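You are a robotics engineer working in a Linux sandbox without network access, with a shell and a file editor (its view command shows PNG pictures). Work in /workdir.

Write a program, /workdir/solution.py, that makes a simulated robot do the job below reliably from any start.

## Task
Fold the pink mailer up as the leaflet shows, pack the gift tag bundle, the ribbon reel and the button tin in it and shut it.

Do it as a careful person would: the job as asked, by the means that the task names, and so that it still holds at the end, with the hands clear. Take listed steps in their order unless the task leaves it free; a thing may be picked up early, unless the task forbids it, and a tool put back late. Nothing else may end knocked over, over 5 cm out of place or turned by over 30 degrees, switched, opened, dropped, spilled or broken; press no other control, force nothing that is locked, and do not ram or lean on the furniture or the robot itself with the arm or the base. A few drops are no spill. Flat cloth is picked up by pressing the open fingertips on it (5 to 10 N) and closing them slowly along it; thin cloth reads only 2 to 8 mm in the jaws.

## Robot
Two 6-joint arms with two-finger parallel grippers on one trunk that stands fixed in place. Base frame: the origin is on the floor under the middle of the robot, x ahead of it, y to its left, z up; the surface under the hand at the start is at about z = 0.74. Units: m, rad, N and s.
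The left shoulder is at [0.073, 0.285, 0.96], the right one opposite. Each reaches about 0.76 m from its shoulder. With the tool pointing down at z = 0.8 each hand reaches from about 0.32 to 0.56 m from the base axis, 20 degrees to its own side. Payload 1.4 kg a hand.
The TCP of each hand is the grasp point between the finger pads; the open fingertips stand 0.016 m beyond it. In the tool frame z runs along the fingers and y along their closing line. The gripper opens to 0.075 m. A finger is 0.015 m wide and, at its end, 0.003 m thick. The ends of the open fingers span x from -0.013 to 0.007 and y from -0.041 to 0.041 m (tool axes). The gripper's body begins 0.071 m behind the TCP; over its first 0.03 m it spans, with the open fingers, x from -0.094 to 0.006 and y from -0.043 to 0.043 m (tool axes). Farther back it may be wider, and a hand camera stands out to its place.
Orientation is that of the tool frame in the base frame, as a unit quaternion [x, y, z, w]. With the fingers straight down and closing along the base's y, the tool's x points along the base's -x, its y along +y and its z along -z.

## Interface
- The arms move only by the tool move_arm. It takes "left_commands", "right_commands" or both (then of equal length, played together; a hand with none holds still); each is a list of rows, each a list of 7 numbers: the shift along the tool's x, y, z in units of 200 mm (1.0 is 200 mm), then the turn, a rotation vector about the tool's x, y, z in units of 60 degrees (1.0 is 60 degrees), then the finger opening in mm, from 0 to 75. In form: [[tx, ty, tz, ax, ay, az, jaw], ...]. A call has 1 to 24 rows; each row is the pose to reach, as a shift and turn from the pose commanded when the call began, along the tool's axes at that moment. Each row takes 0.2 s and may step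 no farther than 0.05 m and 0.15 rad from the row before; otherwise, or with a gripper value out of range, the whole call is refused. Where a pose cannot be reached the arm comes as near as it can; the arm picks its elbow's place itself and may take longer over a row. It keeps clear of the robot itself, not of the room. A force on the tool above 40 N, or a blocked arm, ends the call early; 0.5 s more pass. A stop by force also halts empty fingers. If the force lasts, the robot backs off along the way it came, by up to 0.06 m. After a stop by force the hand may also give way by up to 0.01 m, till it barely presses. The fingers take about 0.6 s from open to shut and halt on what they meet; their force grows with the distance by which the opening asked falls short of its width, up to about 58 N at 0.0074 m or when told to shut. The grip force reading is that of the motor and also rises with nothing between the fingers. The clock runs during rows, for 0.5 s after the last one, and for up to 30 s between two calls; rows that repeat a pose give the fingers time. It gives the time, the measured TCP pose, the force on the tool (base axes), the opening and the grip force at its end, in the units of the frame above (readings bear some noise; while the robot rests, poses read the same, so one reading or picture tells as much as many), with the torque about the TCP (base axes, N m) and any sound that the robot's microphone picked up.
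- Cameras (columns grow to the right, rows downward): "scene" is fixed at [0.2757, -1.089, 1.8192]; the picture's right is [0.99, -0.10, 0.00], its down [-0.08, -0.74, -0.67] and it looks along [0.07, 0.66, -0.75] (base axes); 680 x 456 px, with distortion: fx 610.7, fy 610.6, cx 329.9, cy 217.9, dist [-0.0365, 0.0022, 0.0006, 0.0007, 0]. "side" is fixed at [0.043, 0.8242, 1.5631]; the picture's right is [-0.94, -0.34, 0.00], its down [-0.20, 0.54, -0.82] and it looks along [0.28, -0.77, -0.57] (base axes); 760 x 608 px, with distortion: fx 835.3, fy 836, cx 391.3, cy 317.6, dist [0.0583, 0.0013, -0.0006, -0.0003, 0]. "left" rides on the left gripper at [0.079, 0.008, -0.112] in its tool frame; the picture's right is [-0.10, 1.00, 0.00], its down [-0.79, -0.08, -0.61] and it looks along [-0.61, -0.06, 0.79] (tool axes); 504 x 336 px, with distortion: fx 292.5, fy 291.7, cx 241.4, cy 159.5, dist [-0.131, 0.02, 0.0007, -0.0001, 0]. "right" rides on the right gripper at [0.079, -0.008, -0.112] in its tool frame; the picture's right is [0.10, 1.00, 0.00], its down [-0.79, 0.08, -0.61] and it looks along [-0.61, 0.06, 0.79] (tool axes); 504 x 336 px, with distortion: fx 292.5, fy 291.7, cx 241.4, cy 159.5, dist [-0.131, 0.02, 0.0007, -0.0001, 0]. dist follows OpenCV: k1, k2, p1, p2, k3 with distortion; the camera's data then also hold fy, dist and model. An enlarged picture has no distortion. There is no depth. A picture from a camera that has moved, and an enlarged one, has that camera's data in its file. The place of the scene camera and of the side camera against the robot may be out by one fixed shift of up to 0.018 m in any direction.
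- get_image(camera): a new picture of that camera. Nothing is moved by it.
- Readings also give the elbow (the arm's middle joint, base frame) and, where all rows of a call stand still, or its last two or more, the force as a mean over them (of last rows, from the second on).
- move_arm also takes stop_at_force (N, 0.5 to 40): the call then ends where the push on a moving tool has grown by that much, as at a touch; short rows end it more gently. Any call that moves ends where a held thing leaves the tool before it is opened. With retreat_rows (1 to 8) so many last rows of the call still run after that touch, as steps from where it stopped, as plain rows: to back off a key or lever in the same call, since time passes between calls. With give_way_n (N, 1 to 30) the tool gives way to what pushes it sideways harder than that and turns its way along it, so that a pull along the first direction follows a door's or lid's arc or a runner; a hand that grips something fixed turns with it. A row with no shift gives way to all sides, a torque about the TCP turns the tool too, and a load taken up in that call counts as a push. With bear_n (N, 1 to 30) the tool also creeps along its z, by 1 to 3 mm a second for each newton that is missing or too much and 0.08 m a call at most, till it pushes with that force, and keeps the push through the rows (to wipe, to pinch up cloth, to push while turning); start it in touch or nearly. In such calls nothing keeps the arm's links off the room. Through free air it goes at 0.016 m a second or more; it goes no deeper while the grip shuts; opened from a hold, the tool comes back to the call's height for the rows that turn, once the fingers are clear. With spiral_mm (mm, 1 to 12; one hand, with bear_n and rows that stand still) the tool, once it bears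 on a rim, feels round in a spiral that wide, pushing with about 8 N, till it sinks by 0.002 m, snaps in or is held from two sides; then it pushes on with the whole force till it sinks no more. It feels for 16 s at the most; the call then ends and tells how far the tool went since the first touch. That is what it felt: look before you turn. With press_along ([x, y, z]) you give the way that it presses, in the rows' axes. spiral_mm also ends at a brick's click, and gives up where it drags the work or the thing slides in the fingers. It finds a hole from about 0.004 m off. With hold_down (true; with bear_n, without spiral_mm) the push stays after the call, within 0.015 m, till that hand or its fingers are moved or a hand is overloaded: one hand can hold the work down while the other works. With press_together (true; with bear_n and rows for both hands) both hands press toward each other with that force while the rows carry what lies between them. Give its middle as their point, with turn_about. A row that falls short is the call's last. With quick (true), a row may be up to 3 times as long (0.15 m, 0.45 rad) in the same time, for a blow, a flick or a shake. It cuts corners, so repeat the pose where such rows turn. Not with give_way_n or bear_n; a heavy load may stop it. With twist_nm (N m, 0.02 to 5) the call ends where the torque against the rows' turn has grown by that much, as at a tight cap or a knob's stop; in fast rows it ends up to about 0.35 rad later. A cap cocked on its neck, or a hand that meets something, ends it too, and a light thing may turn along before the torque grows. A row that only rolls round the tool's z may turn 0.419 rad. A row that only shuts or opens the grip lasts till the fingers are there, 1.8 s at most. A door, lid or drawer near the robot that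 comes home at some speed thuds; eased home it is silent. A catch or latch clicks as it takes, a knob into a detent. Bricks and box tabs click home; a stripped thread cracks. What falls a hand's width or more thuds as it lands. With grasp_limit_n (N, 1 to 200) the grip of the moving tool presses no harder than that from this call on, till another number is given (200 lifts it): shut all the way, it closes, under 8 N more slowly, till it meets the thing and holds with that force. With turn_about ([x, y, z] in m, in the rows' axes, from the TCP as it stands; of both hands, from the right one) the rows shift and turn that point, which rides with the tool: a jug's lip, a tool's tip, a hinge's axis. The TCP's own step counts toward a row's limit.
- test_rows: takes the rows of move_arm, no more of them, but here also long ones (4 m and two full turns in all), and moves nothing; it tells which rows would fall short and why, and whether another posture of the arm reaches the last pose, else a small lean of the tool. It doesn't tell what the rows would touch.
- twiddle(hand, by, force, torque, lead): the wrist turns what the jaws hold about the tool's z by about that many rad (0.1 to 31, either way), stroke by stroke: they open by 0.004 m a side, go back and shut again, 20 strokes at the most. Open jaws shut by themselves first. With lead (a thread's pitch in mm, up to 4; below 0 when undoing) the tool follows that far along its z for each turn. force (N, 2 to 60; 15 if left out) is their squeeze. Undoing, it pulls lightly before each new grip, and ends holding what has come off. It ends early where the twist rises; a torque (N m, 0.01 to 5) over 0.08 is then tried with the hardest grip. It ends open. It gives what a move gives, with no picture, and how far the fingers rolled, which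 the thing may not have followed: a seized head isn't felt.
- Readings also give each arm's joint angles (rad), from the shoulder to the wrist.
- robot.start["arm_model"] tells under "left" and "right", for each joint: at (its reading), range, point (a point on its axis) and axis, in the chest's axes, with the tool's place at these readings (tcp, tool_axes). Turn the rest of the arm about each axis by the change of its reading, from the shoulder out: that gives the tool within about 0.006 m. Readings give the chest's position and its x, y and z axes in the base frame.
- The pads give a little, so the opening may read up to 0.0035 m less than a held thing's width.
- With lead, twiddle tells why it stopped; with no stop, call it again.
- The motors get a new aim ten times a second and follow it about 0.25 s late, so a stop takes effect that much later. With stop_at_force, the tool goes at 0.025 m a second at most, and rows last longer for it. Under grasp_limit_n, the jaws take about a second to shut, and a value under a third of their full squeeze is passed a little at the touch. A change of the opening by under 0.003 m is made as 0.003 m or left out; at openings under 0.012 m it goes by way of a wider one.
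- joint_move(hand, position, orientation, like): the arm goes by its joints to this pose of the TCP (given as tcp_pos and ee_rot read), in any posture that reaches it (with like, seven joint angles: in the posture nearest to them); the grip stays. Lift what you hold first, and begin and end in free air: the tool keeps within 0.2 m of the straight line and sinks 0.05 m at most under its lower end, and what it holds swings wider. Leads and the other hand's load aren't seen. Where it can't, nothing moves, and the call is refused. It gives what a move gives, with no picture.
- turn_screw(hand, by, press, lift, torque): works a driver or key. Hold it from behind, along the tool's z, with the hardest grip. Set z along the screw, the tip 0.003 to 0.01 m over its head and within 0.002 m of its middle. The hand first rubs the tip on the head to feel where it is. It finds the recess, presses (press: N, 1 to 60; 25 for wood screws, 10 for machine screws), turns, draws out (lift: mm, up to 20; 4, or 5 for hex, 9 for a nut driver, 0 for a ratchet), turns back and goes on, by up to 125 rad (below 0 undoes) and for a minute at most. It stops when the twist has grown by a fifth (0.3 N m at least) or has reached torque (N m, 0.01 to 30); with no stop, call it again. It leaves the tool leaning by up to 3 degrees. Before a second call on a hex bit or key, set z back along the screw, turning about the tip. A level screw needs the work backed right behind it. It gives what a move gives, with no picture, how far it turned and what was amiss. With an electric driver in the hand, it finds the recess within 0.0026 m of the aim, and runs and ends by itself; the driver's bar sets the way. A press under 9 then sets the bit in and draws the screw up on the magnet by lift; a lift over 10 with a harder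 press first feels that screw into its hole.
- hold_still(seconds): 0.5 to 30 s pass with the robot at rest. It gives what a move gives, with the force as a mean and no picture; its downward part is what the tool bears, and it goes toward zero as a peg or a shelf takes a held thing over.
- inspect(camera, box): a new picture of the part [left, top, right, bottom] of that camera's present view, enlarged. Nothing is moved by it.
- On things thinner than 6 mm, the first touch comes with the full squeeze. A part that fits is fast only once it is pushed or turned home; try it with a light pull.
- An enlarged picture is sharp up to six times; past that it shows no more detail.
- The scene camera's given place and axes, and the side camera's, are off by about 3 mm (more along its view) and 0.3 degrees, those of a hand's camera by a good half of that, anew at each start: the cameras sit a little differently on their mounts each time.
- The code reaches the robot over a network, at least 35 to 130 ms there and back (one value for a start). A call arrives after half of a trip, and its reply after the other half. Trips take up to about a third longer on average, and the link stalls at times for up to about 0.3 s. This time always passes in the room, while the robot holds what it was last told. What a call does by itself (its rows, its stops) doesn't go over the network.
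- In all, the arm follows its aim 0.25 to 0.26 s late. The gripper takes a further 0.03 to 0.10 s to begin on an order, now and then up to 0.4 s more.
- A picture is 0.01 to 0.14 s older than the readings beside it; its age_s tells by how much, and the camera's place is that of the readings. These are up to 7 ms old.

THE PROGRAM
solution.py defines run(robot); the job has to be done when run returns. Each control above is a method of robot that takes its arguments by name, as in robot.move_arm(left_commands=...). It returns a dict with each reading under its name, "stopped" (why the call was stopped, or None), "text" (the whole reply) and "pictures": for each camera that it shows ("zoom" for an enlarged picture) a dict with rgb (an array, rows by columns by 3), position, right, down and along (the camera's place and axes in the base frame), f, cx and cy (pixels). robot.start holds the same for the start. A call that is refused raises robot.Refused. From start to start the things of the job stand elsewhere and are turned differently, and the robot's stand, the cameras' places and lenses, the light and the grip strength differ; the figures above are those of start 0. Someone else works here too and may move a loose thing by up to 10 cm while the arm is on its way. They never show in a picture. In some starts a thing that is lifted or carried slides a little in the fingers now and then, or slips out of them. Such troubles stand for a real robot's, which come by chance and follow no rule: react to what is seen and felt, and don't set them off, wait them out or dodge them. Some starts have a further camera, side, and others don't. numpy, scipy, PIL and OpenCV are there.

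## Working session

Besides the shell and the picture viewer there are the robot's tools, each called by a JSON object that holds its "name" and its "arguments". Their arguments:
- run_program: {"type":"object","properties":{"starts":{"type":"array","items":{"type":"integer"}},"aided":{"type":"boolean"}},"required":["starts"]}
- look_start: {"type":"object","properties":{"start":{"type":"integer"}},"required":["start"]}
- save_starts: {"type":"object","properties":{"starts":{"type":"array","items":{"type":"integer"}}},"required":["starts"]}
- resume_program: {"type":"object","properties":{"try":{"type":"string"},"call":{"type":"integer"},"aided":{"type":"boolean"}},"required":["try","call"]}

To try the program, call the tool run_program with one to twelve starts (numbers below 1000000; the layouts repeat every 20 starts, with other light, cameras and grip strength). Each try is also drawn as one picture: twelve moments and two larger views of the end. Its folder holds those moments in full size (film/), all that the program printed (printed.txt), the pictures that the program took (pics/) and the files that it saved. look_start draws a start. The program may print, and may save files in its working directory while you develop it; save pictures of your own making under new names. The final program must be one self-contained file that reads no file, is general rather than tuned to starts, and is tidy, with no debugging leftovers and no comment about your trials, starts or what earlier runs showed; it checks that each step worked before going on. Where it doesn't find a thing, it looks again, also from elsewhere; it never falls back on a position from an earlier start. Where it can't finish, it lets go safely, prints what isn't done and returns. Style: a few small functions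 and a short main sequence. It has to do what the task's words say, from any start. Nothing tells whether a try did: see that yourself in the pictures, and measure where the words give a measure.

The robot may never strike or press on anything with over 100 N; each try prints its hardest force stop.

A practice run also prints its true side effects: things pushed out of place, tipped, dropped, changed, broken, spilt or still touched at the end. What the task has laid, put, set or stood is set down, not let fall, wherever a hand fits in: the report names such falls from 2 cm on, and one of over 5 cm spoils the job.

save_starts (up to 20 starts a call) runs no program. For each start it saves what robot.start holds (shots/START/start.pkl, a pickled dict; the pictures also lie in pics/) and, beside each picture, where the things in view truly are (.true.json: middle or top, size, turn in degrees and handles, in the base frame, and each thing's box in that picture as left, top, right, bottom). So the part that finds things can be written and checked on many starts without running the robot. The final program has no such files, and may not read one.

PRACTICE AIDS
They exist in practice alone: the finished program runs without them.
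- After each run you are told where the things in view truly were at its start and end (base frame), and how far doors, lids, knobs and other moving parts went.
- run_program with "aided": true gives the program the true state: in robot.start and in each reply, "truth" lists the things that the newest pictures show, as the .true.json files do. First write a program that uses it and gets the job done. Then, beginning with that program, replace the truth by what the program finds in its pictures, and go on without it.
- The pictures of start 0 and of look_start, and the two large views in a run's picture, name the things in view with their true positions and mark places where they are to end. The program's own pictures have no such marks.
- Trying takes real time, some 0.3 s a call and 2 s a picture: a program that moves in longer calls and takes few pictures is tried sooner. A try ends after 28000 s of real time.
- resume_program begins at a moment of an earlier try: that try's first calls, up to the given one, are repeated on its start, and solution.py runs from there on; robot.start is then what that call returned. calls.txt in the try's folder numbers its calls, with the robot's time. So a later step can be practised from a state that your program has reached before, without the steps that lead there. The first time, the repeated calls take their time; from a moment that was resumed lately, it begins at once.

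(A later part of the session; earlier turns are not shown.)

```bash
cd /workdir/dev && sed -n 296,368p job.py; cat main.py; cat x1.py x5.py
```

```text
    def fold_front(self):
        """Takes the front wall while the base stands up, lays the base down and folds the wall well past upright."""
        def grip():
            rest = self.angles['front']
            front = max(rest, 78 - self.angles['base'])
            T, mid = self.on_front(arm, front=front), self.on_front(arm, front=(front + 3 * rest) / 4)
            return T, pose(mid[:3, 3], T[:3, :3]), unit(Z - 0.45 * self.B[:3, 0]), 26 + (front - rest) / 2
        arm = self.right
        self.pinch(arm, grip, {'base': 15, 'back': 15, 'front': 15})
        base, start = self.angles['base'], self.B
        front, path = max(self.angles['front'], 78 - base), []
        for s in np.linspace(0, 1, 8)[1:]:
            self.B = blend(start, pose([min(self.station - 0.03, self.foot - 0.22), 0.01, TABLE], rot(Z, -22)), s ** 2)
            path.append(self.on_front(arm, front=front + s * (90 - front), base=(1 - s) * base))
        self.rig.move({arm: path}, step=0.02)
        self.angles.update({'base': 0, 'front': 90, 'back': 32, 'front earL': -26, 'front earR': -26})
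        self.bend(arm, lambda a: self.on_front(arm, front=a), 90, 156, (51, -40, 0))
        self.slide(arm, pose([min(self.station - 0.015, self.foot - 0.18), -0.02, TABLE], rot(Z, 17)))
        self.holder, self.held = arm, inv(self.B) @ arm.goal
        self.stand_by(self.left)
        self.look(back=10, front=4, **{'front earL': 5, 'front earR': 5})

    def fold_back(self):
        """Folds the back wall well past upright by its left ear."""
        def pose_at(back, ear=None):
            ear = np.interp(back, (35, 90, 130, 158), (22, 3, -12, -36)) if ear is None else ear
            return self.grip(arm, 'back earL', (80, 112), -126, 1, **{'back': back, 'back earL': ear})

        def grip():
            T, mid = pose_at(self.angles['back']), pose_at(self.angles['back'], 5)
            return T, pose(mid[:3, 3], T[:3, :3]), unit(-mid[:3, 2] + 0.15 * Z), 28
        arm = self.left
        self.pinch(arm, grip, {'back': 15, 'back earL': 15})
        self.let_go()
        self.bend(arm, pose_at, self.angles['back'], 158, (-51, 90, 0))
        self.release(arm, -arm.goal[:3, 2])
        self.angles.update({'front': 90, 'back': 87, 'back earL': -10, 'back earR': -20})
        self.stand_by(arm)
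        self.look(back=10, front=8, **{'back earL': 10, 'back earR': 10})

    def fold_walls(self):
        def past(hinge, angle):
            return lambda: self.angles[hinge] > angle
        self.until(past('front', 9), self.flip_front, 'the front wall does not come off the table', {'front': 20}, 8)
        self.until(past('back', 15), self.raise_base, 'the back crease does not give', {'back': 38, 'base': 38})
        self.until(past('front', 65), self.fold_front, 'the front wall does not stay up', {'front': 88, 'back': 30, 'base': 0})
        self.until(past('back', 65), self.fold_back, 'the back wall does not stay up', {'back': 87, 'back earL': -10})


class Tray(Walls):
    """The ears and the double side walls."""

    # The inner fingertip's v and z, the tool's lean inward and ahead, the opening, and the push inward and down.
    LIFT = np.array([(180, 30, 45, 14, 0, 0.5, -1), (164, 55, 43, 16, 10, 0.8, -0.8)])
    OVER = np.array([(140, 72, 40, 20, 35, 1.2, -0.4), (116, 76, 38, 22, 44, 1.6, -0.2), (98, 77, 36, 25, 50, 2.2, 0), (86, 77, 35, 28, 55, 3.5, 0.8),
                     (76, 72, 34, 30, 55, 3.2, 2.8), (68, 62, 33, 30, 55, 1.5, 3.5), (58, 47, 28, 30, 52, 0, 2.8), (55, 30, 12, 30, 46, 0, 2.5)])
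    AGAIN = np.array([(150, 62, 40, 20, 35, 0, 0), (115, 74, 37, 24, 42, 0, 0), (85, 74, 35, 28, 44, 1, 0), (61, 72, 33, 30, 42, 2, 0.5),
                      (58, 49, 28, 30, 44, 1.5, 2.5), (55, 30, 12, 30, 43, 1, 2.5)])
    TUCK = np.array([(55, 13, -3, 30, 41, 0, 2), (64, 10, -3, 30, 32, 0, 0), (75, 10, 1, 30, 20, 0, -0.5), (84.7, 11, 4, 30, 10, 0, -0.5)])

    def fold_ear(self, arm, wall, top=162):
        def behind(angle, out=0, up=0):
            p, way = self.spot(arm, ear, (62 if wall == 'back' else -62, 123 + out, -4), **{ear: angle})
            return self.at(arm, p + up * Z, -62, np.interp(angle, (0, 90, 155), (np.interp(self.foot, (0.56, 0.62), (-2, -14)), 18, 35) if wall == 'back' else (30, 12, -10)), 31), way
        rig, ear = self.rig, wall + ' ear' + arm.tag
        rest = self.angles[ear]
        self.follow()
        rig.move({arm: self.at(arm, (-25, 190, 95), -62, 12, 31)}, jaw={arm: 0}, free=True)
        rig.move({arm: [behind(rest - 18, *more)[0] for more in ((45, 45), (20, 15), (0, 0))]}, step=0.02)
        angles = (*np.arange(rest, top, 9), top)
        path, ways = zip(*[behind(a) for a in angles])
        self.stroke(arm, path, [w * np.interp(a - rest, (0, 20, 150), (0, 0.3, 0.7)) for a, w in zip(angles, ways)], step=0.006)


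class Job(Lid):
    """Making room, packing, and the order of the steps."""

    # The tool's lean at the end of the arm's reach, and by how much the jaws may then have to turn a thing.
    STRETCHED = (45, 40)

    def find(self, *names):
        """Finds these things, if need be from several places, and notes any other loose one that shows."""
        self.step_aside(*self.rig.arms)
        missing, cams = list(self.loose), []
        for least, *view in ((0.78, 0.5, 80), (0.78, 0.18), (0.75, 0.45), (0.72, 0.25, 80), (0.68, 0.56, 60), (0.64, 0.3)):
            cams += self.eyes.around()
            found = {name: find_thing(cams, name, (self.foot / 2 + 0.08, 0, TABLE), (self.foot / 2 - 0.08, 0.7), least) for name in missing}
            self.loose.update({name: T for name, T in found.items() if T is not None})
            missing = [name for name in names if name in missing and found[name] is None]
            if not missing:
                return
            self.hover(*view)
        raise Failed('the %s is not in sight' % missing[0])

    def sight(self, arm, name, T, G, jaw):
        """Brings the hand to short of the pose G; gives the place of the thing at T as that hand sees it, or None if it has gone."""
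        for _ in range(3):
            short = lifted(G @ pose([0, 0, -0.04]), 0.025)
            self.rig.move({arm: [lifted(short, 0.06), short]}, jaw={arm: jaw}, free=True)
            seen = find_thing([self.eyes.hand(arm)], name, T[:3, 3], (0.03, 0.03))
            if seen is None or gap(seen, T)[0] < 0.02:
                return seen
            G, T = pose((seen - T)[:3, 3]) @ G, seen
        return None

    def shove(self, arm, name, T, target):
        """Slides a thing over the table under the shut fingertips."""
        def over(p, z):
            return easy(arm, np.r_[p[:2], TABLE + TALL + z], -85 * arm.sign)
        rig = self.rig
        T = self.sight(arm, name, T, over(T[:3, 3], 0.01), 60)
        if T is not None:
            way = unit(np.r_[target - T[:2, 3], 0])
            p = T[:3, 3] - 0.004 * way
            rig.move({arm: over(p, 0.02)}, jaw={arm: 0}, wait=2)
            rig.settle([arm], 0.003, 2)
            rig.move({arm: over(p, 0)}, step=0.008)
            rig.move({arm: over(p, 0)}, push={arm: -6 * Z})
            rig.move({arm: [over(s, 0) for s in np.linspace(p[:2], target, 6)[1:]]}, push={arm: 2 * way - 6 * Z}, step=0.02)
            rig.move({arm: [lifted(arm.tip(), z) for z in (0, 0.015, 0.1)]}, step=0.02)

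    def loosen(self, arm, opening):
        """Takes the load off a hand, then opens it."""
        self.rig.move({arm: arm.tip()})
        self.rig.jaws(arm, opening, grasp_limit_n=200)

    def set_down(self, arm, way, G):
        """Carries what the hand holds along a way and sets it down on the table at the pose G."""
        if self.rig.move({arm: [*way, lifted(G, 0.015)]}, step=0.02, carry=True):
            self.rig.move({arm: G}, step=0.006)
        self.loosen(arm, 70)
        self.rig.move({arm: [lifted(arm.goal, z) for z in (0.03, 0.1)]})

    def put_aside(self, arm, name, y=0.33):
        """Brings a thing to a free spot within easy reach, so far to the arm's side; a far thing goes between the fingers."""
        T = self.loose[name]
        others = [P[:2, 3] for n, P in self.loose.items() if n != name]
        far = np.linalg.norm((T[:3, 3] - arm.points[0])[:2]) > 0.56 and self.grasp(arm, name, T, *self.STRETCHED) is not None

        def room(spot):
            way = np.linspace(T[:2, 3], spot, 8)[2:]
            return min([0.085] + [np.linalg.norm(way - p, axis=1).min() for p in others]) - 0.05 * np.linalg.norm(spot - T[:2, 3])
        first, last = (0.42, 0.48) if far else (0.37, 0.48) if name == TAGS else (0.3, 0.52)
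        target = max((np.array([x, y * arm.sign]) for x in np.linspace(max(self.foot - 0.355, first), last, 9)), key=room)
        if not far:
            self.shove(arm, name, T, target)
        elif self.pick(arm, name, *self.STRETCHED):
            self.set_down(arm, [lifted(arm.goal, 0.015)], pose([*target, TABLE + 0.004], rot(-Y, self.STRETCHED[0]) @ DOWN))

    def make_room(self):
        """Slides the things that lie where the folding goes on to the sides."""
        def clear():
            self.find(*THINGS)
            inside[:] = [name for name, T in self.loose.items()
                         if abs(T[1, 3]) < np.interp(T[0, 3] - self.station, (-0.16, -0.12, 0.16, 0.2), (0.26, 0.3, 0.3, 0.25))]
            return not inside

        def move_outermost():
            name = max(inside, key=lambda name: abs(self.loose[name][1, 3]))
            self.put_aside(self.left if self.loose[name][1, 3] > 0 else self.right, name)
        inside = []
        self.until(clear, move_outermost, 'there is no room to fold', tries=7)

    def align_cameras(self):
        """Sets the fixed cameras right by the blank, moving the arms on while they hide it."""
        hidden = list(self.eyes.fixed)
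        for y in (0.16, 0.55, 0.3):
            if hidden:
                self.hover(y)
                hidden = self.eyes.align(self.B, hidden)

    def lay_out(self):
        """Finds the blank, learns how arms and cameras truly stand, and lays the blank before the robot."""
        self.step_aside(*self.rig.arms)
        self.B = self.eyes.survey(find_mailer(self.eyes.around(), {}), [((-40, 110, 130), -20, 10, 0), ((0, 110, 80), -70, 20, 0), ((-30, 110, 90), 0, 0, 40)])
        self.align_cameras()
        self.foot = find_leaflet(self.eyes.around())
        self.station = np.interp(self.foot, (0.55, 0.62, 0.72, 0.8), (0.4, 0.42, 0.42, 0.46))
        self.askew = 48 * (self.foot < 0.635)
        self.loose = dict.fromkeys(THINGS)
        self.make_room()
        self.lay(-3)
        self.B = self.eyes.survey(self.B, [((-30, 110, 80), 0, 0, 40), ((-40, 120, 70), 35, 0, 0), ((40, 110, 50), 0, 35, 0),
                                           ((-60, 100, 70), -90, 5, 15), ((-20, 150, 100), 0, 10, 0), ((0, 100, 40), -40, 40, 0)])
        self.align_cameras()
        self.stand_by(*self.rig.arms)

    def grasp(self, arm, name, T, lean, slack=0):
        """The best tool pose to take a thing by, or None if there is none."""
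        options = []
        turns = [(heading(T) + end + d, abs(d)) for end in (0, 180) for d in np.arange(-slack, slack + 1, 10)]
        for yaw, skew in turns if name == TAGS else [(-arm.sign * yaw, 0) for yaw in range(-45, 136, 15)]:
            G = pose(T[:3, 3], rot(Z, yaw)) @ pose([0, 0, 0.004], rot(-Y, lean) @ DOWN)
            q, (off, askew) = arm.solve(lifted(G, 0.04), arm.rest)
            ease = np.r_[q - arm.range[:, 0], arm.range[:, 1] - q, q[2] - 0.45, 0.5].min()
            fingers = app(G, [[0, y, 0] for y in (-0.04, 0.04)])
            room = min([np.linalg.norm(fingers - P[:3, 3], axis=1).min() for n, P in self.loose.items() if n != name] + [0.05])
            body = app(G, [[0.09, 0, -0.14], [-0.098, 0, -0.073], [-0.044, 0, -0.19], [0, 0.05, -0.03], [0, -0.05, -0.03]])
            clear = self.angles['front'] < 45 or (np.abs(app(inv(self.B), body)[:, :2]) > [0.09, 0.15]).any(1).all()
            if off < 0.001 and askew < 0.03 and ease > 0.17 and room > 0.036 and clear and body[:, 0].min() > 0.19:
                options.append((ease + 20 * room - 0.001 * abs(heading(G @ pose(R=DOWN))) - 0.008 * skew, G))
        return max(options, key=lambda o: o[0])[1] if options else None

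    def pick(self, arm, name, *how):
        """Takes a thing off the table. True if the hand holds it."""
        rig, T, width = self.rig, self.loose[name], THINGS[name][0]
        T = self.sight(arm, name, T, self.grasp(arm, name, T, *how), 72)
        G = None if T is None else self.grasp(arm, name, T, *how)
        if G is not None:
            rig.move({arm: lifted(G, 0.03)})
            rig.settle([arm], 0.002, 2)
            rig.move({arm: G}, step=0.008)
            rig.jaws(arm, width + 12)
            rig.jaws(arm, 0, 4, grasp_limit_n=18)
            if abs(arm.width - width + 1.5) < 4:
                return True
            rig.jaws(arm, 72, grasp_limit_n=200)
        rig.move({arm: [lifted(arm.goal, z) for z in (0.02, 0.08)]})
        return False

    def put_in(self, arm, name, side, yaw, lean):
        """Carries a thing round the open lid and sets it down in the tray's middle, or a finger's width from the side wall that it has touched."""
        def place(u, v, z, mirror=side * arm.sign):
            return self.at(arm, (u, v * mirror, z), yaw, lean * (yaw == 0), lean * (yaw != 0))

        def carry(path, step, settle=2):
            held = rig.move({arm: path}, step=step, carry=True) and arm.width > width - 8
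            rig.settle([arm], 0.002, settle * held)
            return held

        def back(spared=0):
            passed = np.argmin([gap(T, arm.goal)[0] for T in (home, *way)])
            return [lifted(arm.goal, 0.018), *way[:max(0, passed - spared)][::-1]]
        rig, width, home, floor = self.rig, THINGS[name][0], arm.goal, 1000 * (arm.tip()[2, 3] - TABLE + CARD)
        way = [place(-30 if name == TAGS else u, v, 80, 1) for u, v in ((70, 205), (10, 178), (-15, 135))] + [place(-10, 40, 80), place(-7, 40, 45)]
        try:
            if carry([lifted(home, 0.015), lifted(home, 0.04), *way[:4]], 0.025) and carry([way[4], place(-5, 45, 29), place(-4, 68, 27)], 0.006):
                # The long bundle keeps to the back, out of the tuck flap's way.
                u, v = 4 if name == TAGS else -2, 1000 * abs(app(inv(self.B), arm.tip()[:3, 3])[1]) - 17 - 1.5 * side
                carry([place(u - 1, v + 6, floor + 9), place(u, v, floor + 1.5)], 0.005)
                self.B = self.B @ pose(0.008 * side * Y)
        except Halted:
            self.set_down(arm, [*back(1), lifted(home, 0.04)], home)
            raise
        self.loosen(arm, width + 6)
        rig.move({arm: back()}, step=0.015)

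    def in_tray(self):
        """Looks into the tray from above. True if one more thing lies in it than before."""
        arm, before = self.left if heading(self.B) > 0 else self.right, self.filled
        over = [self.at(arm, (-26, v, 115), 90, 12, 6) for v in (190, 60)]
        self.rig.move({arm: over}, jaw={arm: 75}, free=True)
        self.filled = covered(self.eyes.hand(arm), self.B)
        self.rig.move({arm: over[0]}, free=True)
        return 400 < self.filled - before < 3600

    def park(self, turn, aside=0):
        """Leaves the mailer standing turned so, and far enough ahead that nothing is carried past the table's edge."""
        x = np.clip(self.foot - 0.235, self.station, 0.485)
        if max(np.divide(gap(self.B, pose([x, aside, TABLE], rot(Z, turn))), (0.025, 0.2))) > 1:
            self.hold(self.left if (turn or heading(self.B)) > 0 else self.right, x - self.station, turn, aside)
            self.let_go()
            self.look()
            self.step_aside(*self.rig.arms)

    def stow(self, name, side):
        """Packs a thing, or first brings it to where it can be taken. The mailer is turned so that the wrist stays clear of the open lid."""
        yaw, lean = (0, 33) if name == TAGS else (90, 23)
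        self.taken = False
        self.find(name)
        T = self.loose[name]
        arm = self.left if T[1, 3] > self.B[1, 3] else self.right
        near = T[1, 3] * arm.sign < 0.23
        self.park(*(0, -0.13 * arm.sign) if near else (40 * (-arm.sign if name == TAGS else arm.sign), 0))
        if near or self.grasp(arm, name, T, lean) is None:
            self.put_aside(arm, name, 0.26 if abs(T[1, 3]) > 0.3 else 0.33)
        elif self.pick(arm, name, lean):
            self.taken = True
            self.put_in(arm, name, side, yaw, lean)
            self.stand_by(*self.rig.arms, off=240)
            self.look()

    def pack(self):
        self.park(-40)
        self.filled = 0
        for name, side in zip(THINGS, (0, 1, -1)):
            self.taken = False
            self.until(lambda: self.taken and self.in_tray(), lambda: self.stow(name, side), 'the %s does not get into the mailer' % name, tries=8)
            del self.loose[name]
        self.stand_by(*self.rig.arms)

    def steps(self):
        return [('lay the blank out', self.lay_out), ('fold the front and back walls', self.fold_walls), ('fold the ears', self.fold_ears),
                ('fold the side walls', self.fold_sides), ('pack the things', self.pack), ('fold the wings', self.fold_wings), ('shut the lid', self.shut)]

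    def withdraw(self):
        """Opens both hands and lifts them clear."""
        for arm in self.rig.arms:
            try:
                self.back_off(arm)
            except (Failed, self.rig.robot.Refused):
                pass


def run(robot):
    job = Job(robot)
    steps = job.steps()
    try:
        while steps:
            steps[0][1]()
            del steps[0]
    except (Failed, robot.Refused) as trouble:
        job.withdraw()
        print('Stopped: %s. Not done: %s.' % (trouble, ', '.join(name for name, _ in steps)))
TRACE|={'put_in','fold_side','lower_lid','press_lid','raise_base','fetch','start_lid'}
_pre(Walls,'raise_base');_pre(Walls,'fold_front');_pre(Lid,'start_lid');_pre(Job,'stow')
hook(Lid,'see_lid',lambda r,self:snap(self,'see_lid %d'%self.angles['lid'],('lid','flap','wingL','wingR')))
_shut=Lid.shut
def shut(self):
    try: _shut(self)
    finally:
        self.rig.robot.hold_still(seconds=5);snap(self,'end',('lid','flap','wingL','wingR','base'))
Lid.shut=shut
_ei=Eyes.__init__
def ei(self,rig):
    _ei(self,rig)
    if int(1e4*abs(rig.robot.start['right_tcp_pos'][0]))%2: del self.fixed['side'],self.shift['side'],self.doubt['side'];log('NO SIDE')
Eyes.__init__=ei
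```

```bash
cd /workdir/dev && cat dbg.py; ./mk.sh x1.py x5.py; python3 dry.py 0.65 | tail -3
```

```text
# ---------------- dev harness ----------------
import pickle, os, sys, glob, json, time, traceback
np.set_printoptions(suppress=True, linewidth=170, precision=2)
TRUTH={};CLOCK=[0,0]
def log(*a):
    with open('log.txt','a') as f: print('%4d'%CLOCK[1],*a,file=f)
def bp(B): return '(%.1f %.1f %.1f)'%(B[0,3]*1e3,B[1,3]*1e3,heading(B))
def truth_box():
    m=TRUTH.get('pink mailer')
    return pose([*m['centre'][:2],0.74],rot(Z,m['yaw']+90))@pose([-.0513*(1-np.cos(np.radians(m['tilt']))),0,0]) if m else None
def short(n): return ''.join(w[0].upper() if w in('left','right') else w[:2] for w in n.split()[2:] if w not in('wall',))
KEY={'fr':'front','ba':'back','li':'lid','tufl':'flap'}
for t in'LR': KEY.update({t+'frea':'front ear'+t,t+'baea':'back ear'+t,t+'ou':'outer'+t,t+'to':'top'+t,t+'in':'inner'+t,t+'liwi':'wing'+t})
def true_angles():
    o={KEY.get(short(n),n):t['now'] for n,t in TRUTH.items() if 'now' in t and 'mailer' in n}
    if 'pink mailer' in TRUTH: o['base']=TRUTH['pink mailer']['tilt']
    return o
def abbr(h): return h.replace('front ear','fe').replace('back ear','be').replace('outer','o').replace('inner','i').replace('wing','w').replace('top','t')
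def caller(n=2):
    names=[f.name for f in traceback.extract_stack()[:-n] if f.name not in('<lambda>','until','g','w','move','play','_traced','run','<module>','stroke','<listcomp>','<dictcomp>')]
    return '/'.join(names[-2:])
class Count:
    def __init__(s,robot): s.r=robot;s.start=robot.start;s.Refused=robot.Refused
    def __getattr__(s,k):
        f=getattr(s.r,k)
        def g(**kw):
            try: r=f(**kw)
            except s.Refused as e: log('REFUSED',k,e);raise
            CLOCK[1]+=1;CLOCK[0]=r.get('clock',CLOCK[0])
            if k in('get_image','inspect'): TRUTH.update({t['name']:t for t in r.get('truth',[])})
            else:
                s.last=r
                if r.get('stopped'): log('STOP',caller(),r['stopped'][:200 if 'limit' in r['stopped'] else 60])
                for key,v in r.items():
                    if not re.match('stops so|left_|right_|clock|chest|text|truth|stopped|pictures|(left|right) joints',key): log('HEARD',caller(),key,str(v)[:80])
            return r
        return g
OWN=('Arm','Rig','Eyes','Job')
class _P(pickle.Pickler):
    def persistent_id(s,o):
        if isinstance(o,Count): return 'robot'
        if isinstance(o,type) and o.__name__ in OWN: return o.__name__
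    def reducer_override(s,o):
        if type(o).__name__ in OWN: return object.__new__,(type(o),),o.__dict__
        return NotImplemented
def state(r): return [r.get('clock',0)/1000]+[x for s in SIDES for x in (*r[s+'_joint angles'],*r[s+'_tcp_pos'])]
STEP=[0]
def keep(job,label=''):
    c=job.rig.robot
    if not hasattr(c.__dict__.get('last'),'get'): return
    name='ck%d_%d'%(STEP[0],CLOCK[1])
    with open(name+'.pkl','wb') as f: _P(f).dump((job,STEP[0],CLOCK[1]))
    json.dump(state({**c.last,'clock':CLOCK[0]}),open(name+'.json','w'));log('CK',name,label,'t=%.0f'%CLOCK[0])
def take(c):
    me=np.array(state(c.start))
    d,f=min((np.abs(np.array(json.load(open(f)))-me).sum(),f) for f in sorted(glob.glob('/workdir/runs/*/ck*.json'))[::-1])
    class U(pickle.Unpickler):
        def persistent_load(s,k): return c if k=='robot' else globals()[k]
    job,STEP[0],CLOCK[1]=U(open(f[:-4]+'pkl','rb')).load();log('RESUMED',f,'%.4f'%d);job.rig.clicks=0
    return job
def hook(cls,name,after):
    f=getattr(cls,name)
    def w(*a,**k):
        r=f(*a,**k);after(r,*a,**k);return r
    setattr(cls,name,w)
def slim(c): return {**{k:v for k,v in c.items() if k not in('red','hint','rgb')},'jpg':cv2.imencode('.jpg',c['rgb'],[cv2.IMWRITE_JPEG_QUALITY,97,cv2.IMWRITE_JPEG_SAMPLING_FACTOR,0x111111])[1]}
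CAMS=[]
def _close(f):
    def w(self,*a):
        TRUTH.clear();CAMS[:]=f(self,*a);return list(CAMS)
    return w
Eyes.close=_close(Eyes.close)
def measured(r,self,B0,angles,before,loose):
    B,ang=r;Bt,at=truth_box(),true_angles();s='look %s %s'%(caller(),bp(B))
    d=inv(B0)@B
    if gap(B0,B)[0]>.004 or abs(heading(d))>1.5: s+=' moved'+bp(d)
    if Bt is not None:
        if not hasattr(self,'gauge'): self.gauge=B@inv(Bt)
        s+=' err'+bp(inv(self.gauge@Bt)@B)
    for h in ang:
        if loose.get(h,0)>2.5 or abs(ang[h]-at.get(h,ang[h]))>6: s+=' %s=%.0f/%s'%(abbr(h),ang[h],'%.0f'%at[h] if h in at else '?')
    log(s)
    with open('look%04d.pkl'%CLOCK[1],'wb') as f: pickle.dump(dict(cams=[slim(c) for c in CAMS],prior=(B0,dict(angles),dict(before),loose),fit=r,Bt=Bt,at=at,gauge=getattr(self,'gauge',None),who=caller(),things={n:TRUTH.get(n) for n in THINGS}),f)
hook(Eyes,'measure',measured)
def aligned(r,self,B,names):
    Bt=truth_box()
    if Bt is not None: self.gauge=B@inv(Bt)
    log('align',r,bp(B),'true',Bt is not None and bp(Bt),{k:(app(T,self.fixed[k]['position'])-self.fixed[k]['position']).__mul__(1000).round().tolist() for k,T in self.shift.items()})
hook(Eyes,'align',aligned)
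MIS=[]
hook(Eyes,'calibrate',lambda r,self:MIS.__setitem__(slice(None),r))
hook(Eyes,'survey',lambda r,self,*a:log('survey',len(self.places),np.round(MIS,1),[(np.degrees(a.offset).round(1).tolist(),(a.seat*1000).round().tolist()) for a in self.rig.arms]))
_find=find_thing
SCORE=[];_match=match_thing
def match_thing(*a):
    r=_match(*a);SCORE.extend([r[0][0]]*(a[4]<.002));return r
def find_thing(cams,name,*a,**k):
    SCORE.clear()
    T=_find(cams,name,*a,**k);t=TRUTH.get(name)
    if len(cams)==1: pickle.dump(dict(cams=[slim(c) for c in cams],name=name,a=a,k=k,t=t),open('thing%04d.pkl'%CLOCK[1],'wb'))
    log('thing',caller(1).split('/')[0],name.split()[1],'%.2f'%max(SCORE),T is not None and bp(T),t and '(%.1f %.1f %.0f) z%.0f'%(t['centre'][0]*1e3,t['centre'][1]*1e3,t.get('yaw',0),t['centre'][2]*1e3-740))
    return T
def where(job,a,label=''):
    B=job.B;f=lambda v:'(%.0f %.0f %.0f)'%tuple(v);log(label,a.tag,f(app(inv(B),a.tip()[:3,3])*1000),'e'+f(B[:3,:3].T@(a.tip()-a.goal)[:3,3]*1000),'F'+f(B[:3,:3].T@a.force),'w%.1f'%a.width)
hook(Bench,'pinch',lambda r,self,arm,*a:where(self,arm,'pinched '+caller()))
def _pre(cls,name):
    f=getattr(cls,name)
    def w(self,*a,**k):
        keep(self,name);return f(self,*a,**k)
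    setattr(cls,name,w)
for cls,name in((Walls,'fold_back'),(Tray,'fold_side'),(Lid,'fold_wing'),(Lid,'lower_lid')): _pre(cls,name)
UNTIL=[99];TRACE=set();JOB=[]
def _traced(r,self,commands,*a,**k):
    names={f.name:f.lineno for f in traceback.extract_stack()}
    for n in TRACE&set(names):
        for arm in commands:
            if arm is not JOB[0].holder and not {'stand_by','step_aside','lay'}&set(names): where(JOB[0],arm,'~%s:%d'%(n,names[n]))
    for n in set(SNAP)&set(names) if not {'stand_by','settle'}&set(names) else []: snap(JOB[0],n,[h+a.tag*(h in('wing','outer','top','inner')) for a in list(commands)[:1] for h in SNAP[n]])
SNAP={}
hook(Rig,'play',_traced)
def run(robot):
    c=Count(robot);t0=time.time()
    job=take(c) if robot.start.get('clock',0)>1 else Job(c)
    steps=job.steps();end='done';JOB.append(job)
    try:
        while STEP[0]<min(len(steps),UNTIL[0]):
            keep(job,steps[STEP[0]][0]);steps[STEP[0]][1]();STEP[0]+=1
        keep(job,'end')
    except (Failed,robot.Refused) as e:
        end='FAILED %s @ %s'%(e,'/'.join(f.name for f in traceback.extract_tb(e.__traceback__)[1:] if f.name not in('<lambda>','until','w')))
    except Exception: end='CRASH '+traceback.format_exc()[-500:]
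    TRUTH.clear()
    for k in job.eyes.fixed: c.get_image(camera=k)
    log(end,'t=%.0f real=%.0f'%(CLOCK[0],time.time()-t0),' '.join('%s=%.0f'%(abbr(h),v) for h,v in true_angles().items()))
    print(end[:200])
def snap(job,label,hinges=(),cam=None):
    TRUTH.clear()
    if isinstance(cam,Arm): job.eyes.hand(cam)
    else: job.eyes.zooms(job.B,job.angles)
    at,Bt=true_angles(),truth_box()
    log('snap',label,' '.join('%s=%.0f'%(abbr(h),at.get(h,np.nan)) for h in hinges),Bt is not None and bp(inv(job.B)@job.eyes.gauge@Bt))
_cov=covered
def covered(cam,B):
    r=_cov(cam,B);log('covered',r,*['%s(%.0f %.0f %.0f)'%(n.split()[1],*app(inv(truth_box()),TRUTH[n]['centre'])*1000) for n in THINGS if n in TRUTH and truth_box() is not None]);pickle.dump(dict(cam=slim(cam),B=B),open('cover%04d.pkl'%CLOCK[1],'wb'));return r
fold_flap                  arms=11(j5/finger) joint=9(RJ4)
lower_lid                  box=11(Rfinger:lid [ -8. -25. 146.])
rows 2859.0 -> 571.8000000000001 s
```

{"name": "run_program", "arguments": {"starts": [412,413,414,415,416,417,418,419,409,406,405,438], "aided": true}}

```text
start 412: the program ran to its end; ended at 802 s after 509 calls; force stops 0; side effects: none; picture: runs/102_start412/film.png
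truly, at the start (base frame, m): pink mailer middle [0.432, 0.024, 0.741], turned -67.0 degrees; gift tag bundle middle [0.373, 0.301, 0.748], turned -13.0 degrees; pink mailer inside top [0.435, 0.026, 0.743], turned -67.0 degrees; ribbon reel middle [0.617, -0.293, 0.748], turned -128.0 degrees; button tin middle [0.396, -0.285, 0.748], turned -16.0 degrees; pink mailer left front ear middle [0.317, 0.097, 0.741], turned to -0.0 degrees (shut 90.0, open 0.0); pink mailer left outer wall middle [0.384, 0.134, 0.741], turned to -0.0 degrees (shut 90.0, open 0.0); pink mailer left wall top middle [0.372, 0.162, 0.741], turned to -0.0 degrees (shut 90.0, open 0.0); pink mailer left inner wall middle [0.361, 0.188, 0.741], turned to -0.0 degrees (shut 90.0, open 0.0); pink mailer front wall middle [0.36, -0.007, 0.741], turned to 0.0 degrees (shut 90.0, open 0.0); pink mailer left back ear middle [0.458, 0.157, 0.741], turned to 0.0 degrees (shut 90.0, open 0.0); pink mailer back wall middle [0.503, 0.055, 0.741], turned to -0.0 degrees (shut 90.0, open 0.0); pink mailer right front ear middle [0.406, -0.109, 0.741], turned to -0.0 degrees (shut 90.0, open 0.0); pink mailer left lid wing middle [0.534, 0.178, 0.741], turned to 0.0 degrees (shut 90.0, open 0.0); pink mailer lid middle [0.574, 0.085, 0.741], turned to -0.0 degrees (shut 90.0, open 0.0); pink mailer right outer wall middle [0.479, -0.086, 0.741], turned to -0.0 degrees (shut 90.0, open 0.0)
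truly, at the end (base frame, m): pink mailer middle [0.454, -0.001, 0.741], turned -90.0 degrees; gift tag bundle middle [0.456, -0.002, 0.751], turned 2.0 degrees; pink mailer inside top [0.458, -0.001, 0.743], turned -90.0 degrees; ribbon reel middle [0.446, 0.043, 0.751], turned -37.0 degrees; button tin middle [0.449, -0.047, 0.751], turned 72.0 degrees; pink mailer right wall top middle [0.454, -0.091, 0.795], turned to 84.6 degrees (shut 90.0, open 0.0); pink mailer left wall top middle [0.454, 0.09, 0.794], turned to 90.8 degrees (shut 90.0, open 0.0); pink mailer right outer wall middle [0.454, -0.094, 0.768], turned to 89.5 degrees (shut 90.0, open 0.0); pink mailer right front ear middle [0.425, -0.091, 0.767], turned to 89.4 degrees (shut 90.0, open 0.0); pink mailer left outer wall middle [0.454, 0.093, 0.768], turned to 89.5 degrees (shut 90.0, open 0.0); pink mailer left front ear middle [0.424, 0.089, 0.767], turned to 89.4 degrees (shut 90.0, open 0.0); pink mailer right inner wall middle [0.454, -0.087, 0.769], turned to 94.6 degrees (shut 90.0, open 0.0); pink mailer right lid wing middle [0.454, -0.08, 0.774], turned to 97.2 degrees (shut 90.0, open 0.0); pink mailer left inner wall middle [0.454, 0.086, 0.769], turned to 88.4 degrees (shut 90.0, open 0.0); pink mailer left lid wing middle [0.454, 0.079, 0.774], turned to 97.4 degrees (shut 90.0, open 0.0); pink mailer right back ear middle [0.483, -0.091, 0.766], turned to 89.4 degrees (shut 90.0, open 0.0)
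truly, parts that move: pink mailer left front ear turns from 90 (shut) to 0 (open) degrees: -0 at the start, -53.6 to 157.8 on the way, 89.4 at the end; pink mailer left outer wall turns from 90 (shut) to 0 (open) degrees: -0 at the start, -0 to 90.4 on the way, 89.5 at the end; pink mailer left wall top turns from 90 (shut) to 0 (open) degrees: -0 at the start, -0 to 99.3 on the way, 90.8 at the end; pink mailer left inner wall turns from 90 (shut) to 0 (open) degrees: -0 at the start, -0 to 106 on the way, 88.4 at the end; pink mailer front wall turns from 90 (shut) to 0 (open) degrees: 0 at the start, 0 to 153.2 on the way, 89.1 at the end; pink mailer left back ear turns from 90 (shut) to 0 (open) degrees: 0 at the start, -38.6 to 152 on the way, 89.4 at the end; pink mailer back wall turns from 90 (shut) to 0 (open) degrees: -0 at the start, -0 to 150.3 on the way, 91.4 at the end; pink mailer right front ear turns from 90 (shut) to 0 (open) degrees: -0 at the start, -53.6 to 161.8 on the way, 89.4 at the end
done

start 413: the program ran to its end; ended at 859 s after 540 calls; force stops 0; side effects: none; picture: runs/102_start413/film.png
truly, at the start (base frame, m): pink mailer middle [0.382, 0.0, 0.741], turned -118.0 degrees; gift tag bundle middle [0.508, 0.306, 0.748], turned 60.0 degrees; pink mailer inside top [0.386, -0.002, 0.743], turned -118.0 degrees; ribbon reel middle [0.377, -0.276, 0.748], turned -35.0 degrees; button tin middle [0.462, -0.257, 0.748], turned 83.0 degrees; pink mailer right back ear middle [0.397, -0.135, 0.741], turned to 0.0 degrees (shut 90.0, open 0.0); pink mailer right wall top middle [0.311, -0.132, 0.741], turned to 0.0 degrees (shut 90.0, open 0.0); pink mailer right inner wall middle [0.297, -0.158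, 0.741], turned to 0.0 degrees (shut 90.0, open 0.0); pink mailer right outer wall middle [0.325, -0.106, 0.741], turned to -0.0 degrees (shut 90.0, open 0.0); pink mailer right lid wing middle [0.471, -0.163, 0.741], turned to 0.0 degrees (shut 90.0, open 0.0); pink mailer right front ear middle [0.262, -0.063, 0.741], turned to -0.0 degrees (shut 90.0, open 0.0); pink mailer back wall middle [0.451, -0.037, 0.741], turned to -0.0 degrees (shut 90.0, open 0.0); pink mailer lid middle [0.518, -0.074, 0.741], turned to -0.0 degrees (shut 90.0, open 0.0); pink mailer front wall middle [0.314, 0.037, 0.741], turned to 0.0 degrees (shut 90.0, open 0.0); pink mailer left front ear middle [0.368, 0.135, 0.741], turned to -0.0 degrees (shut 90.0, open 0.0); pink mailer tuck flap middle [0.582, -0.108, 0.741], turned to -0.0 degrees (shut 90.0, open 0.0)
truly, at the end (base frame, m): pink mailer middle [0.442, -0.009, 0.741], turned -90.0 degrees; gift tag bundle middle [0.447, -0.01, 0.751], turned 0.0 degrees; pink mailer inside top [0.446, -0.009, 0.743], turned -90.0 degrees; ribbon reel middle [0.436, 0.035, 0.751], turned 61.0 degrees; button tin middle [0.437, -0.053, 0.751], turned 172.0 degrees; pink mailer right wall top middle [0.442, -0.099, 0.795], turned to 83.6 degrees (shut 90.0, open 0.0); pink mailer left wall top middle [0.443, 0.081, 0.795], turned to 90.1 degrees (shut 90.0, open 0.0); pink mailer right outer wall middle [0.442, -0.102, 0.768], turned to 89.5 degrees (shut 90.0, open 0.0); pink mailer left outer wall middle [0.443, 0.085, 0.768], turned to 89.5 degrees (shut 90.0, open 0.0); pink mailer right front ear middle [0.412, -0.099, 0.767], turned to 89.4 degrees (shut 90.0, open 0.0); pink mailer left front ear middle [0.413, 0.081, 0.767], turned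 to 89.4 degrees (shut 90.0, open 0.0); pink mailer right inner wall middle [0.442, -0.095, 0.77], turned to 95.6 degrees (shut 90.0, open 0.0); pink mailer left inner wall middle [0.443, 0.078, 0.769], turned to 89.1 degrees (shut 90.0, open 0.0); pink mailer right lid wing middle [0.442, -0.088, 0.773], turned to 97.5 degrees (shut 90.0, open 0.0); pink mailer left lid wing middle [0.443, 0.071, 0.773], turned to 97.5 degrees (shut 90.0, open 0.0); pink mailer right back ear middle [0.47, -0.099, 0.766], turned to 89.4 degrees (shut 90.0, open 0.0)
truly, parts that move: pink mailer right back ear turns from 90 (shut) to 0 (open) degrees: 0 at the start, -19.7 to 156.4 on the way, 89.4 at the end; pink mailer right wall top turns from 90 (shut) to 0 (open) degrees: 0 at the start, 0 to 98.9 on the way, 83.6 at the end; pink mailer right inner wall turns from 90 (shut) to 0 (open) degrees: 0 at the start, 0 to 103.5 on the way, 95.6 at the end; pink mailer right outer wall turns from 90 (shut) to 0 (open) degrees: -0 at the start, -0.8 to 90.5 on the way, 89.5 at the end; pink mailer right lid wing turns from 90 (shut) to 0 (open) degrees: 0 at the start, 0 to 172 on the way, 97.5 at the end; pink mailer right front ear turns from 90 (shut) to 0 (open) degrees: -0 at the start, -51.5 to 161.8 on the way, 89.4 at the end; pink mailer back wall turns from 90 (shut) to 0 (open) degrees: -0 at the start, -0 to 149 on the way, 91.3 at the end; pink mailer lid turns from 90 (shut) to 0 (open) degrees: -0 at the start, -15.5 to 91.3 on the way, 91.3 at the end
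done

start 414: the program ran to its end; ended at 788 s after 523 calls; force stops 0; side effects: none; picture: runs/102_start414/film.png
truly, at the start (base frame, m): pink mailer middle [0.426, -0.118, 0.741], turned -80.0 degrees; gift tag bundle middle [0.508, 0.2, 0.748], turned -51.0 degrees; pink mailer inside top [0.43, -0.117, 0.743], turned -80.0 degrees; ribbon reel middle [0.472, -0.445, 0.748], turned 38.0 degrees; button tin middle [0.36, -0.365, 0.748], turned -28.0 degrees; pink mailer left front ear middle [0.332, -0.02, 0.741], turned to -0.0 degrees (shut 90.0, open 0.0); pink mailer left inner wall middle [0.396, 0.059, 0.741], turned to -0.0 degrees (shut 90.0, open 0.0); pink mailer left wall top middle [0.401, 0.03, 0.741], turned to -0.0 degrees (shut 90.0, open 0.0); pink mailer right front ear middle [0.369, -0.241, 0.741], turned to -0.0 degrees (shut 90.0, open 0.0); pink mailer left outer wall middle [0.406, 0.001, 0.741], turned to -0.0 degrees (shut 90.0, open 0.0); pink mailer front wall middle [0.349, -0.131, 0.741], turned to 0.0 degrees (shut 90.0, open 0.0); pink mailer right outer wall middle [0.446, -0.236, 0.741], turned to -0.0 degrees (shut 90.0, open 0.0); pink mailer right wall top middle [0.451, -0.265, 0.741], turned to -0.0 degrees (shut 90.0, open 0.0); pink mailer right inner wall middle [0.455, -0.294, 0.741], turned to 0.0 degrees (shut 90.0, open 0.0); pink mailer left back ear middle [0.483, 0.006, 0.741], turned to 0.0 degrees (shut 90.0, open 0.0); pink mailer right back ear middle [0.52, -0.216, 0.741], turned to 0.0 degrees (shut 90.0, open 0.0)
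truly, at the end (base frame, m): pink mailer middle [0.446, -0.003, 0.741], turned -90.0 degrees; gift tag bundle middle [0.456, -0.002, 0.751], turned 0.0 degrees; pink mailer inside top [0.45, -0.003, 0.743], turned -90.0 degrees; ribbon reel middle [0.441, 0.044, 0.751], turned 129.0 degrees; button tin middle [0.442, -0.049, 0.751], turned 62.0 degrees; pink mailer right wall top middle [0.446, -0.093, 0.795], turned to 88.6 degrees (shut 90.0, open 0.0); pink mailer left wall top middle [0.445, 0.087, 0.795], turned to 83.3 degrees (shut 90.0, open 0.0); pink mailer right outer wall middle [0.446, -0.097, 0.768], turned to 89.5 degrees (shut 90.0, open 0.0); pink mailer right front ear middle [0.417, -0.093, 0.767], turned to 89.4 degrees (shut 90.0, open 0.0); pink mailer left outer wall middle [0.445, 0.09, 0.768], turned to 89.5 degrees (shut 90.0, open 0.0); pink mailer left front ear middle [0.415, 0.087, 0.767], turned to 89.4 degrees (shut 90.0, open 0.0); pink mailer right inner wall middle [0.446, -0.089, 0.769], turned to 90.6 degrees (shut 90.0, open 0.0); pink mailer left inner wall middle [0.445, 0.083, 0.77], turned to 95.9 degrees (shut 90.0, open 0.0); pink mailer right lid wing middle [0.447, -0.082, 0.773], turned to 97.7 degrees (shut 90.0, open 0.0); pink mailer left lid wing middle [0.445, 0.076, 0.773], turned to 97.4 degrees (shut 90.0, open 0.0); pink mailer right back ear middle [0.475, -0.093, 0.766], turned to 89.4 degrees (shut 90.0, open 0.0)
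truly, parts that move: pink mailer left front ear turns from 90 (shut) to 0 (open) degrees: -0 at the start, -51.4 to 160.1 on the way, 89.4 at the end; pink mailer left inner wall turns from 90 (shut) to 0 (open) degrees: -0 at the start, -0 to 108.5 on the way, 95.9 at the end; pink mailer left wall top turns from 90 (shut) to 0 (open) degrees: -0 at the start, -0 to 99.2 on the way, 83.3 at the end; pink mailer right front ear turns from 90 (shut) to 0 (open) degrees: -0 at the start, -51.4 to 161.2 on the way, 89.4 at the end; pink mailer left outer wall turns from 90 (shut) to 0 (open) degrees: -0 at the start, -0 to 90.5 on the way, 89.5 at the end; pink mailer front wall turns from 90 (shut) to 0 (open) degrees: 0 at the start, 0 to 154.3 on the way, 89.1 at the end; pink mailer right outer wall turns from 90 (shut) to 0 (open) degrees: -0 at the start, -0.7 to 90.5 on the way, 89.5 at the end; pink mailer right wall top turns from 90 (shut) to 0 (open) degrees: -0 at the start, -0 to 98.8 on the way, 88.6 at the end
done

start 415: the program ran to its end; ended at 855 s after 603 calls; force stops 0; side effects: none; picture: runs/102_start415/film.png
truly, at the start (base frame, m): pink mailer middle [0.335, 0.102, 0.741], turned -80.0 degrees; gift tag bundle middle [0.433, 0.305, 0.748], turned 99.0 degrees; pink mailer inside top [0.339, 0.102, 0.743], turned -80.0 degrees; ribbon reel middle [0.457, -0.144, 0.748], turned 95.0 degrees; button tin middle [0.476, -0.279, 0.748], turned 139.0 degrees; pink mailer left outer wall middle [0.314, 0.22, 0.741], turned to -0.0 degrees (shut 90.0, open 0.0); pink mailer left wall top middle [0.309, 0.249, 0.741], turned to 0.0 degrees (shut 90.0, open 0.0); pink mailer left back ear middle [0.391, 0.225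, 0.741], turned to 0.0 degrees (shut 90.0, open 0.0); pink mailer left inner wall middle [0.304, 0.278, 0.741], turned to 0.0 degrees (shut 90.0, open 0.0); pink mailer left front ear middle [0.24, 0.199, 0.741], turned to -0.0 degrees (shut 90.0, open 0.0); pink mailer right front ear middle [0.279, -0.022, 0.741], turned to -0.0 degrees (shut 90.0, open 0.0); pink mailer back wall middle [0.412, 0.115, 0.741], turned to -0.0 degrees (shut 90.0, open 0.0); pink mailer left lid wing middle [0.47, 0.228, 0.741], turned to 0.0 degrees (shut 90.0, open 0.0); pink mailer right inner wall middle [0.366, -0.075, 0.741], turned to 0.0 degrees (shut 90.0, open 0.0); pink mailer right wall top middle [0.361, -0.046, 0.741], turned to -0.0 degrees (shut 90.0, open 0.0); pink mailer front wall middle [0.259, 0.088, 0.741], turned to -0.0 degrees (shut 90.0, open 0.0)
truly, at the end (base frame, m): pink mailer middle [0.446, 0.0, 0.741], turned -87.0 degrees; pink mailer right wall top middle [0.45, -0.09, 0.795], turned to 83.8 degrees (shut 90.0, open 0.0); pink mailer left wall top middle [0.441, 0.09, 0.795], turned to 82.5 degrees (shut 90.0, open 0.0); pink mailer right outer wall middle [0.45, -0.093, 0.768], turned to 89.5 degrees (shut 90.0, open 0.0); pink mailer left outer wall middle [0.441, 0.094, 0.768], turned to 89.5 degrees (shut 90.0, open 0.0); pink mailer right front ear middle [0.421, -0.091, 0.767], turned to 89.4 degrees (shut 90.0, open 0.0); pink mailer left front ear middle [0.412, 0.089, 0.767], turned to 89.4 degrees (shut 90.0, open 0.0); pink mailer right inner wall middle [0.45, -0.086, 0.77], turned to 95.4 degrees (shut 90.0, open 0.0); pink mailer left inner wall middle [0.441, 0.087, 0.77], turned to 96.7 degrees (shut 90.0, open 0.0); pink mailer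 right lid wing middle [0.45, -0.079, 0.773], turned to 97.8 degrees (shut 90.0, open 0.0); pink mailer left lid wing middle [0.442, 0.08, 0.773], turned to 97.1 degrees (shut 90.0, open 0.0); pink mailer lid middle [0.446, 0.0, 0.792], turned to 91.2 degrees (shut 90.0, open 0.0); pink mailer front wall middle [0.394, -0.002, 0.768], turned to 89.1 degrees (shut 90.0, open 0.0); pink mailer tuck flap middle [0.397, -0.002, 0.767], turned to 88.3 degrees (shut 90.0, open 0.0); pink mailer back wall middle [0.496, 0.003, 0.768], turned to 91.3 degrees (shut 90.0, open 0.0); mailer leaflet middle [0.734, 0.12, 0.873], turned -89.0 degrees
truly, parts that move: pink mailer left outer wall turns from 90 (shut) to 0 (open) degrees: -0 at the start, -0.1 to 90.5 on the way, 89.5 at the end; pink mailer left wall top turns from 90 (shut) to 0 (open) degrees: 0 at the start, 0 to 99.1 on the way, 82.5 at the end; pink mailer left back ear turns from 90 (shut) to 0 (open) degrees: 0 at the start, -35.4 to 158 on the way, 89.4 at the end; pink mailer left inner wall turns from 90 (shut) to 0 (open) degrees: 0 at the start, 0 to 106.8 on the way, 96.7 at the end; pink mailer left front ear turns from 90 (shut) to 0 (open) degrees: -0 at the start, -50.1 to 159.6 on the way, 89.4 at the end; pink mailer right front ear turns from 90 (shut) to 0 (open) degrees: -0 at the start, -50.1 to 158.6 on the way, 89.4 at the end; pink mailer back wall turns from 90 (shut) to 0 (open) degrees: -0 at the start, -0 to 149.6 on the way, 91.3 at the end; pink mailer left lid wing turns from 90 (shut) to 0 (open) degrees: 0 at the start, -16.3 to 172 on the way, 97.1 at the end
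done

start 416: the program ran to its end; ended at 833 s after 572 calls; force stops 0; side effects: none; picture: runs/102_start416/film.png
truly, at the start (base frame, m): pink mailer middle [0.388, -0.094, 0.741], turned -91.0 degrees; gift tag bundle middle [0.528, 0.182, 0.748], turned -65.0 degrees; pink mailer inside top [0.392, -0.094, 0.743], turned -91.0 degrees; ribbon reel middle [0.42, -0.431, 0.748], turned 16.0 degrees; button tin middle [0.571, -0.375, 0.748], turned -22.0 degrees; pink mailer left front ear middle [0.315, 0.02, 0.741], turned to -0.0 degrees (shut 90.0, open 0.0); pink mailer front wall middle [0.311, -0.092, 0.741], turned to 0.0 degrees (shut 90.0, open 0.0); pink mailer left outer wall middle [0.392, 0.026, 0.741], turned to -0.0 degrees (shut 90.0, open 0.0); pink mailer left wall top middle [0.392, 0.056, 0.741], turned to -0.0 degrees (shut 90.0, open 0.0); pink mailer left inner wall middle [0.393, 0.085, 0.741], turned to -0.0 degrees (shut 90.0, open 0.0); pink mailer left back ear middle [0.468, 0.016, 0.741], turned to 0.0 degrees (shut 90.0, open 0.0); pink mailer right front ear middle [0.309, -0.204, 0.741], turned to -0.0 degrees (shut 90.0, open 0.0); pink mailer right inner wall middle [0.384, -0.273, 0.741], turned to 0.0 degrees (shut 90.0, open 0.0); pink mailer right wall top middle [0.385, -0.244, 0.741], turned to -0.0 degrees (shut 90.0, open 0.0); pink mailer right outer wall middle [0.385, -0.214, 0.741], turned to -0.0 degrees (shut 90.0, open 0.0); pink mailer back wall middle [0.467, -0.096, 0.741], turned to -0.0 degrees (shut 90.0, open 0.0)
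truly, at the end (base frame, m): pink mailer middle [0.438, 0.005, 0.741], turned -88.0 degrees; pink mailer left wall top middle [0.436, 0.096, 0.794], turned to 94.0 degrees (shut 90.0, open 0.0); pink mailer right wall top middle [0.44, -0.085, 0.795], turned to 86.1 degrees (shut 90.0, open 0.0); pink mailer left outer wall middle [0.435, 0.099, 0.768], turned to 89.5 degrees (shut 90.0, open 0.0); pink mailer left front ear middle [0.406, 0.095, 0.767], turned to 89.4 degrees (shut 90.0, open 0.0); pink mailer right outer wall middle [0.44, -0.088, 0.768], turned to 89.5 degrees (shut 90.0, open 0.0); pink mailer right front ear middle [0.411, -0.085, 0.767], turned to 89.4 degrees (shut 90.0, open 0.0); pink mailer left inner wall middle [0.436, 0.092, 0.768], turned to 85.2 degrees (shut 90.0, open 0.0); pink mailer right inner wall middle [0.44, -0.081, 0.769], turned to 93.1 degrees (shut 90.0, open 0.0); pink mailer left lid wing middle [0.437, 0.085, 0.773], turned to 97.2 degrees (shut 90.0, open 0.0); pink mailer right lid wing middle [0.441, -0.074, 0.773], turned to 97.6 degrees (shut 90.0, open 0.0); pink mailer lid middle [0.438, 0.005, 0.792], turned to 91.5 degrees (shut 90.0, open 0.0); pink mailer front wall middle [0.386, 0.004, 0.768], turned to 89.3 degrees (shut 90.0, open 0.0); pink mailer tuck flap middle [0.389, 0.004, 0.767], turned to 88.1 degrees (shut 90.0, open 0.0); pink mailer back wall middle [0.489, 0.007, 0.768], turned to 91.2 degrees (shut 90.0, open 0.0); mailer leaflet middle [0.742, -0.104, 0.873], turned -93.0 degrees
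truly, parts that move: pink mailer left front ear turns from 90 (shut) to 0 (open) degrees: -0 at the start, -52.8 to 158 on the way, 89.4 at the end; pink mailer front wall turns from 90 (shut) to 0 (open) degrees: 0 at the start, 0 to 154.7 on the way, 89.3 at the end; pink mailer left outer wall turns from 90 (shut) to 0 (open) degrees: -0 at the start, -0 to 90.5 on the way, 89.5 at the end; pink mailer left wall top turns from 90 (shut) to 0 (open) degrees: -0 at the start, -0 to 99.1 on the way, 94 at the end; pink mailer left inner wall turns from 90 (shut) to 0 (open) degrees: -0 at the start, -0 to 100.8 on the way, 85.2 at the end; pink mailer left back ear turns from 90 (shut) to 0 (open) degrees: 0 at the start, -36.3 to 161.2 on the way, 89.4 at the end; pink mailer right front ear turns from 90 (shut) to 0 (open) degrees: -0 at the start, -52.8 to 168.5 on the way, 89.4 at the end; pink mailer right inner wall turns from 90 (shut) to 0 (open) degrees: 0 at the start, 0 to 109.2 on the way, 93.1 at the end
done

start 417: the program ran to its end; ended at 801 s after 547 calls; force stops 0; side effects: none; picture: runs/102_start417/film.png
truly, at the start (base frame, m): pink mailer middle [0.398, 0.02, 0.741], turned -106.0 degrees; gift tag bundle middle [0.631, 0.214, 0.748], turned 74.0 degrees; pink mailer inside top [0.402, 0.019, 0.743], turned -106.0 degrees; ribbon reel middle [0.407, -0.301, 0.748], turned -34.0 degrees; button tin middle [0.663, -0.326, 0.748], turned 83.0 degrees; pink mailer right inner wall middle [0.35, -0.152, 0.741], turned to -0.0 degrees (shut 90.0, open 0.0); pink mailer right wall top middle [0.358, -0.124, 0.741], turned to -0.0 degrees (shut 90.0, open 0.0); pink mailer right outer wall middle [0.366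, -0.096, 0.741], turned to -0.0 degrees (shut 90.0, open 0.0); pink mailer right back ear middle [0.442, -0.109, 0.741], turned to 0.0 degrees (shut 90.0, open 0.0); pink mailer right front ear middle [0.294, -0.067, 0.741], turned to -0.0 degrees (shut 90.0, open 0.0); pink mailer right lid wing middle [0.52, -0.119, 0.741], turned to 0.0 degrees (shut 90.0, open 0.0); pink mailer front wall middle [0.323, 0.041, 0.741], turned to 0.0 degrees (shut 90.0, open 0.0); pink mailer left front ear middle [0.355, 0.149, 0.741], turned to -0.0 degrees (shut 90.0, open 0.0); pink mailer back wall middle [0.473, -0.001, 0.741], turned to -0.0 degrees (shut 90.0, open 0.0); pink mailer left outer wall middle [0.43, 0.136, 0.741], turned to -0.0 degrees (shut 90.0, open 0.0); pink mailer left wall top middle [0.438, 0.164, 0.741], turned to -0.0 degrees (shut 90.0, open 0.0)
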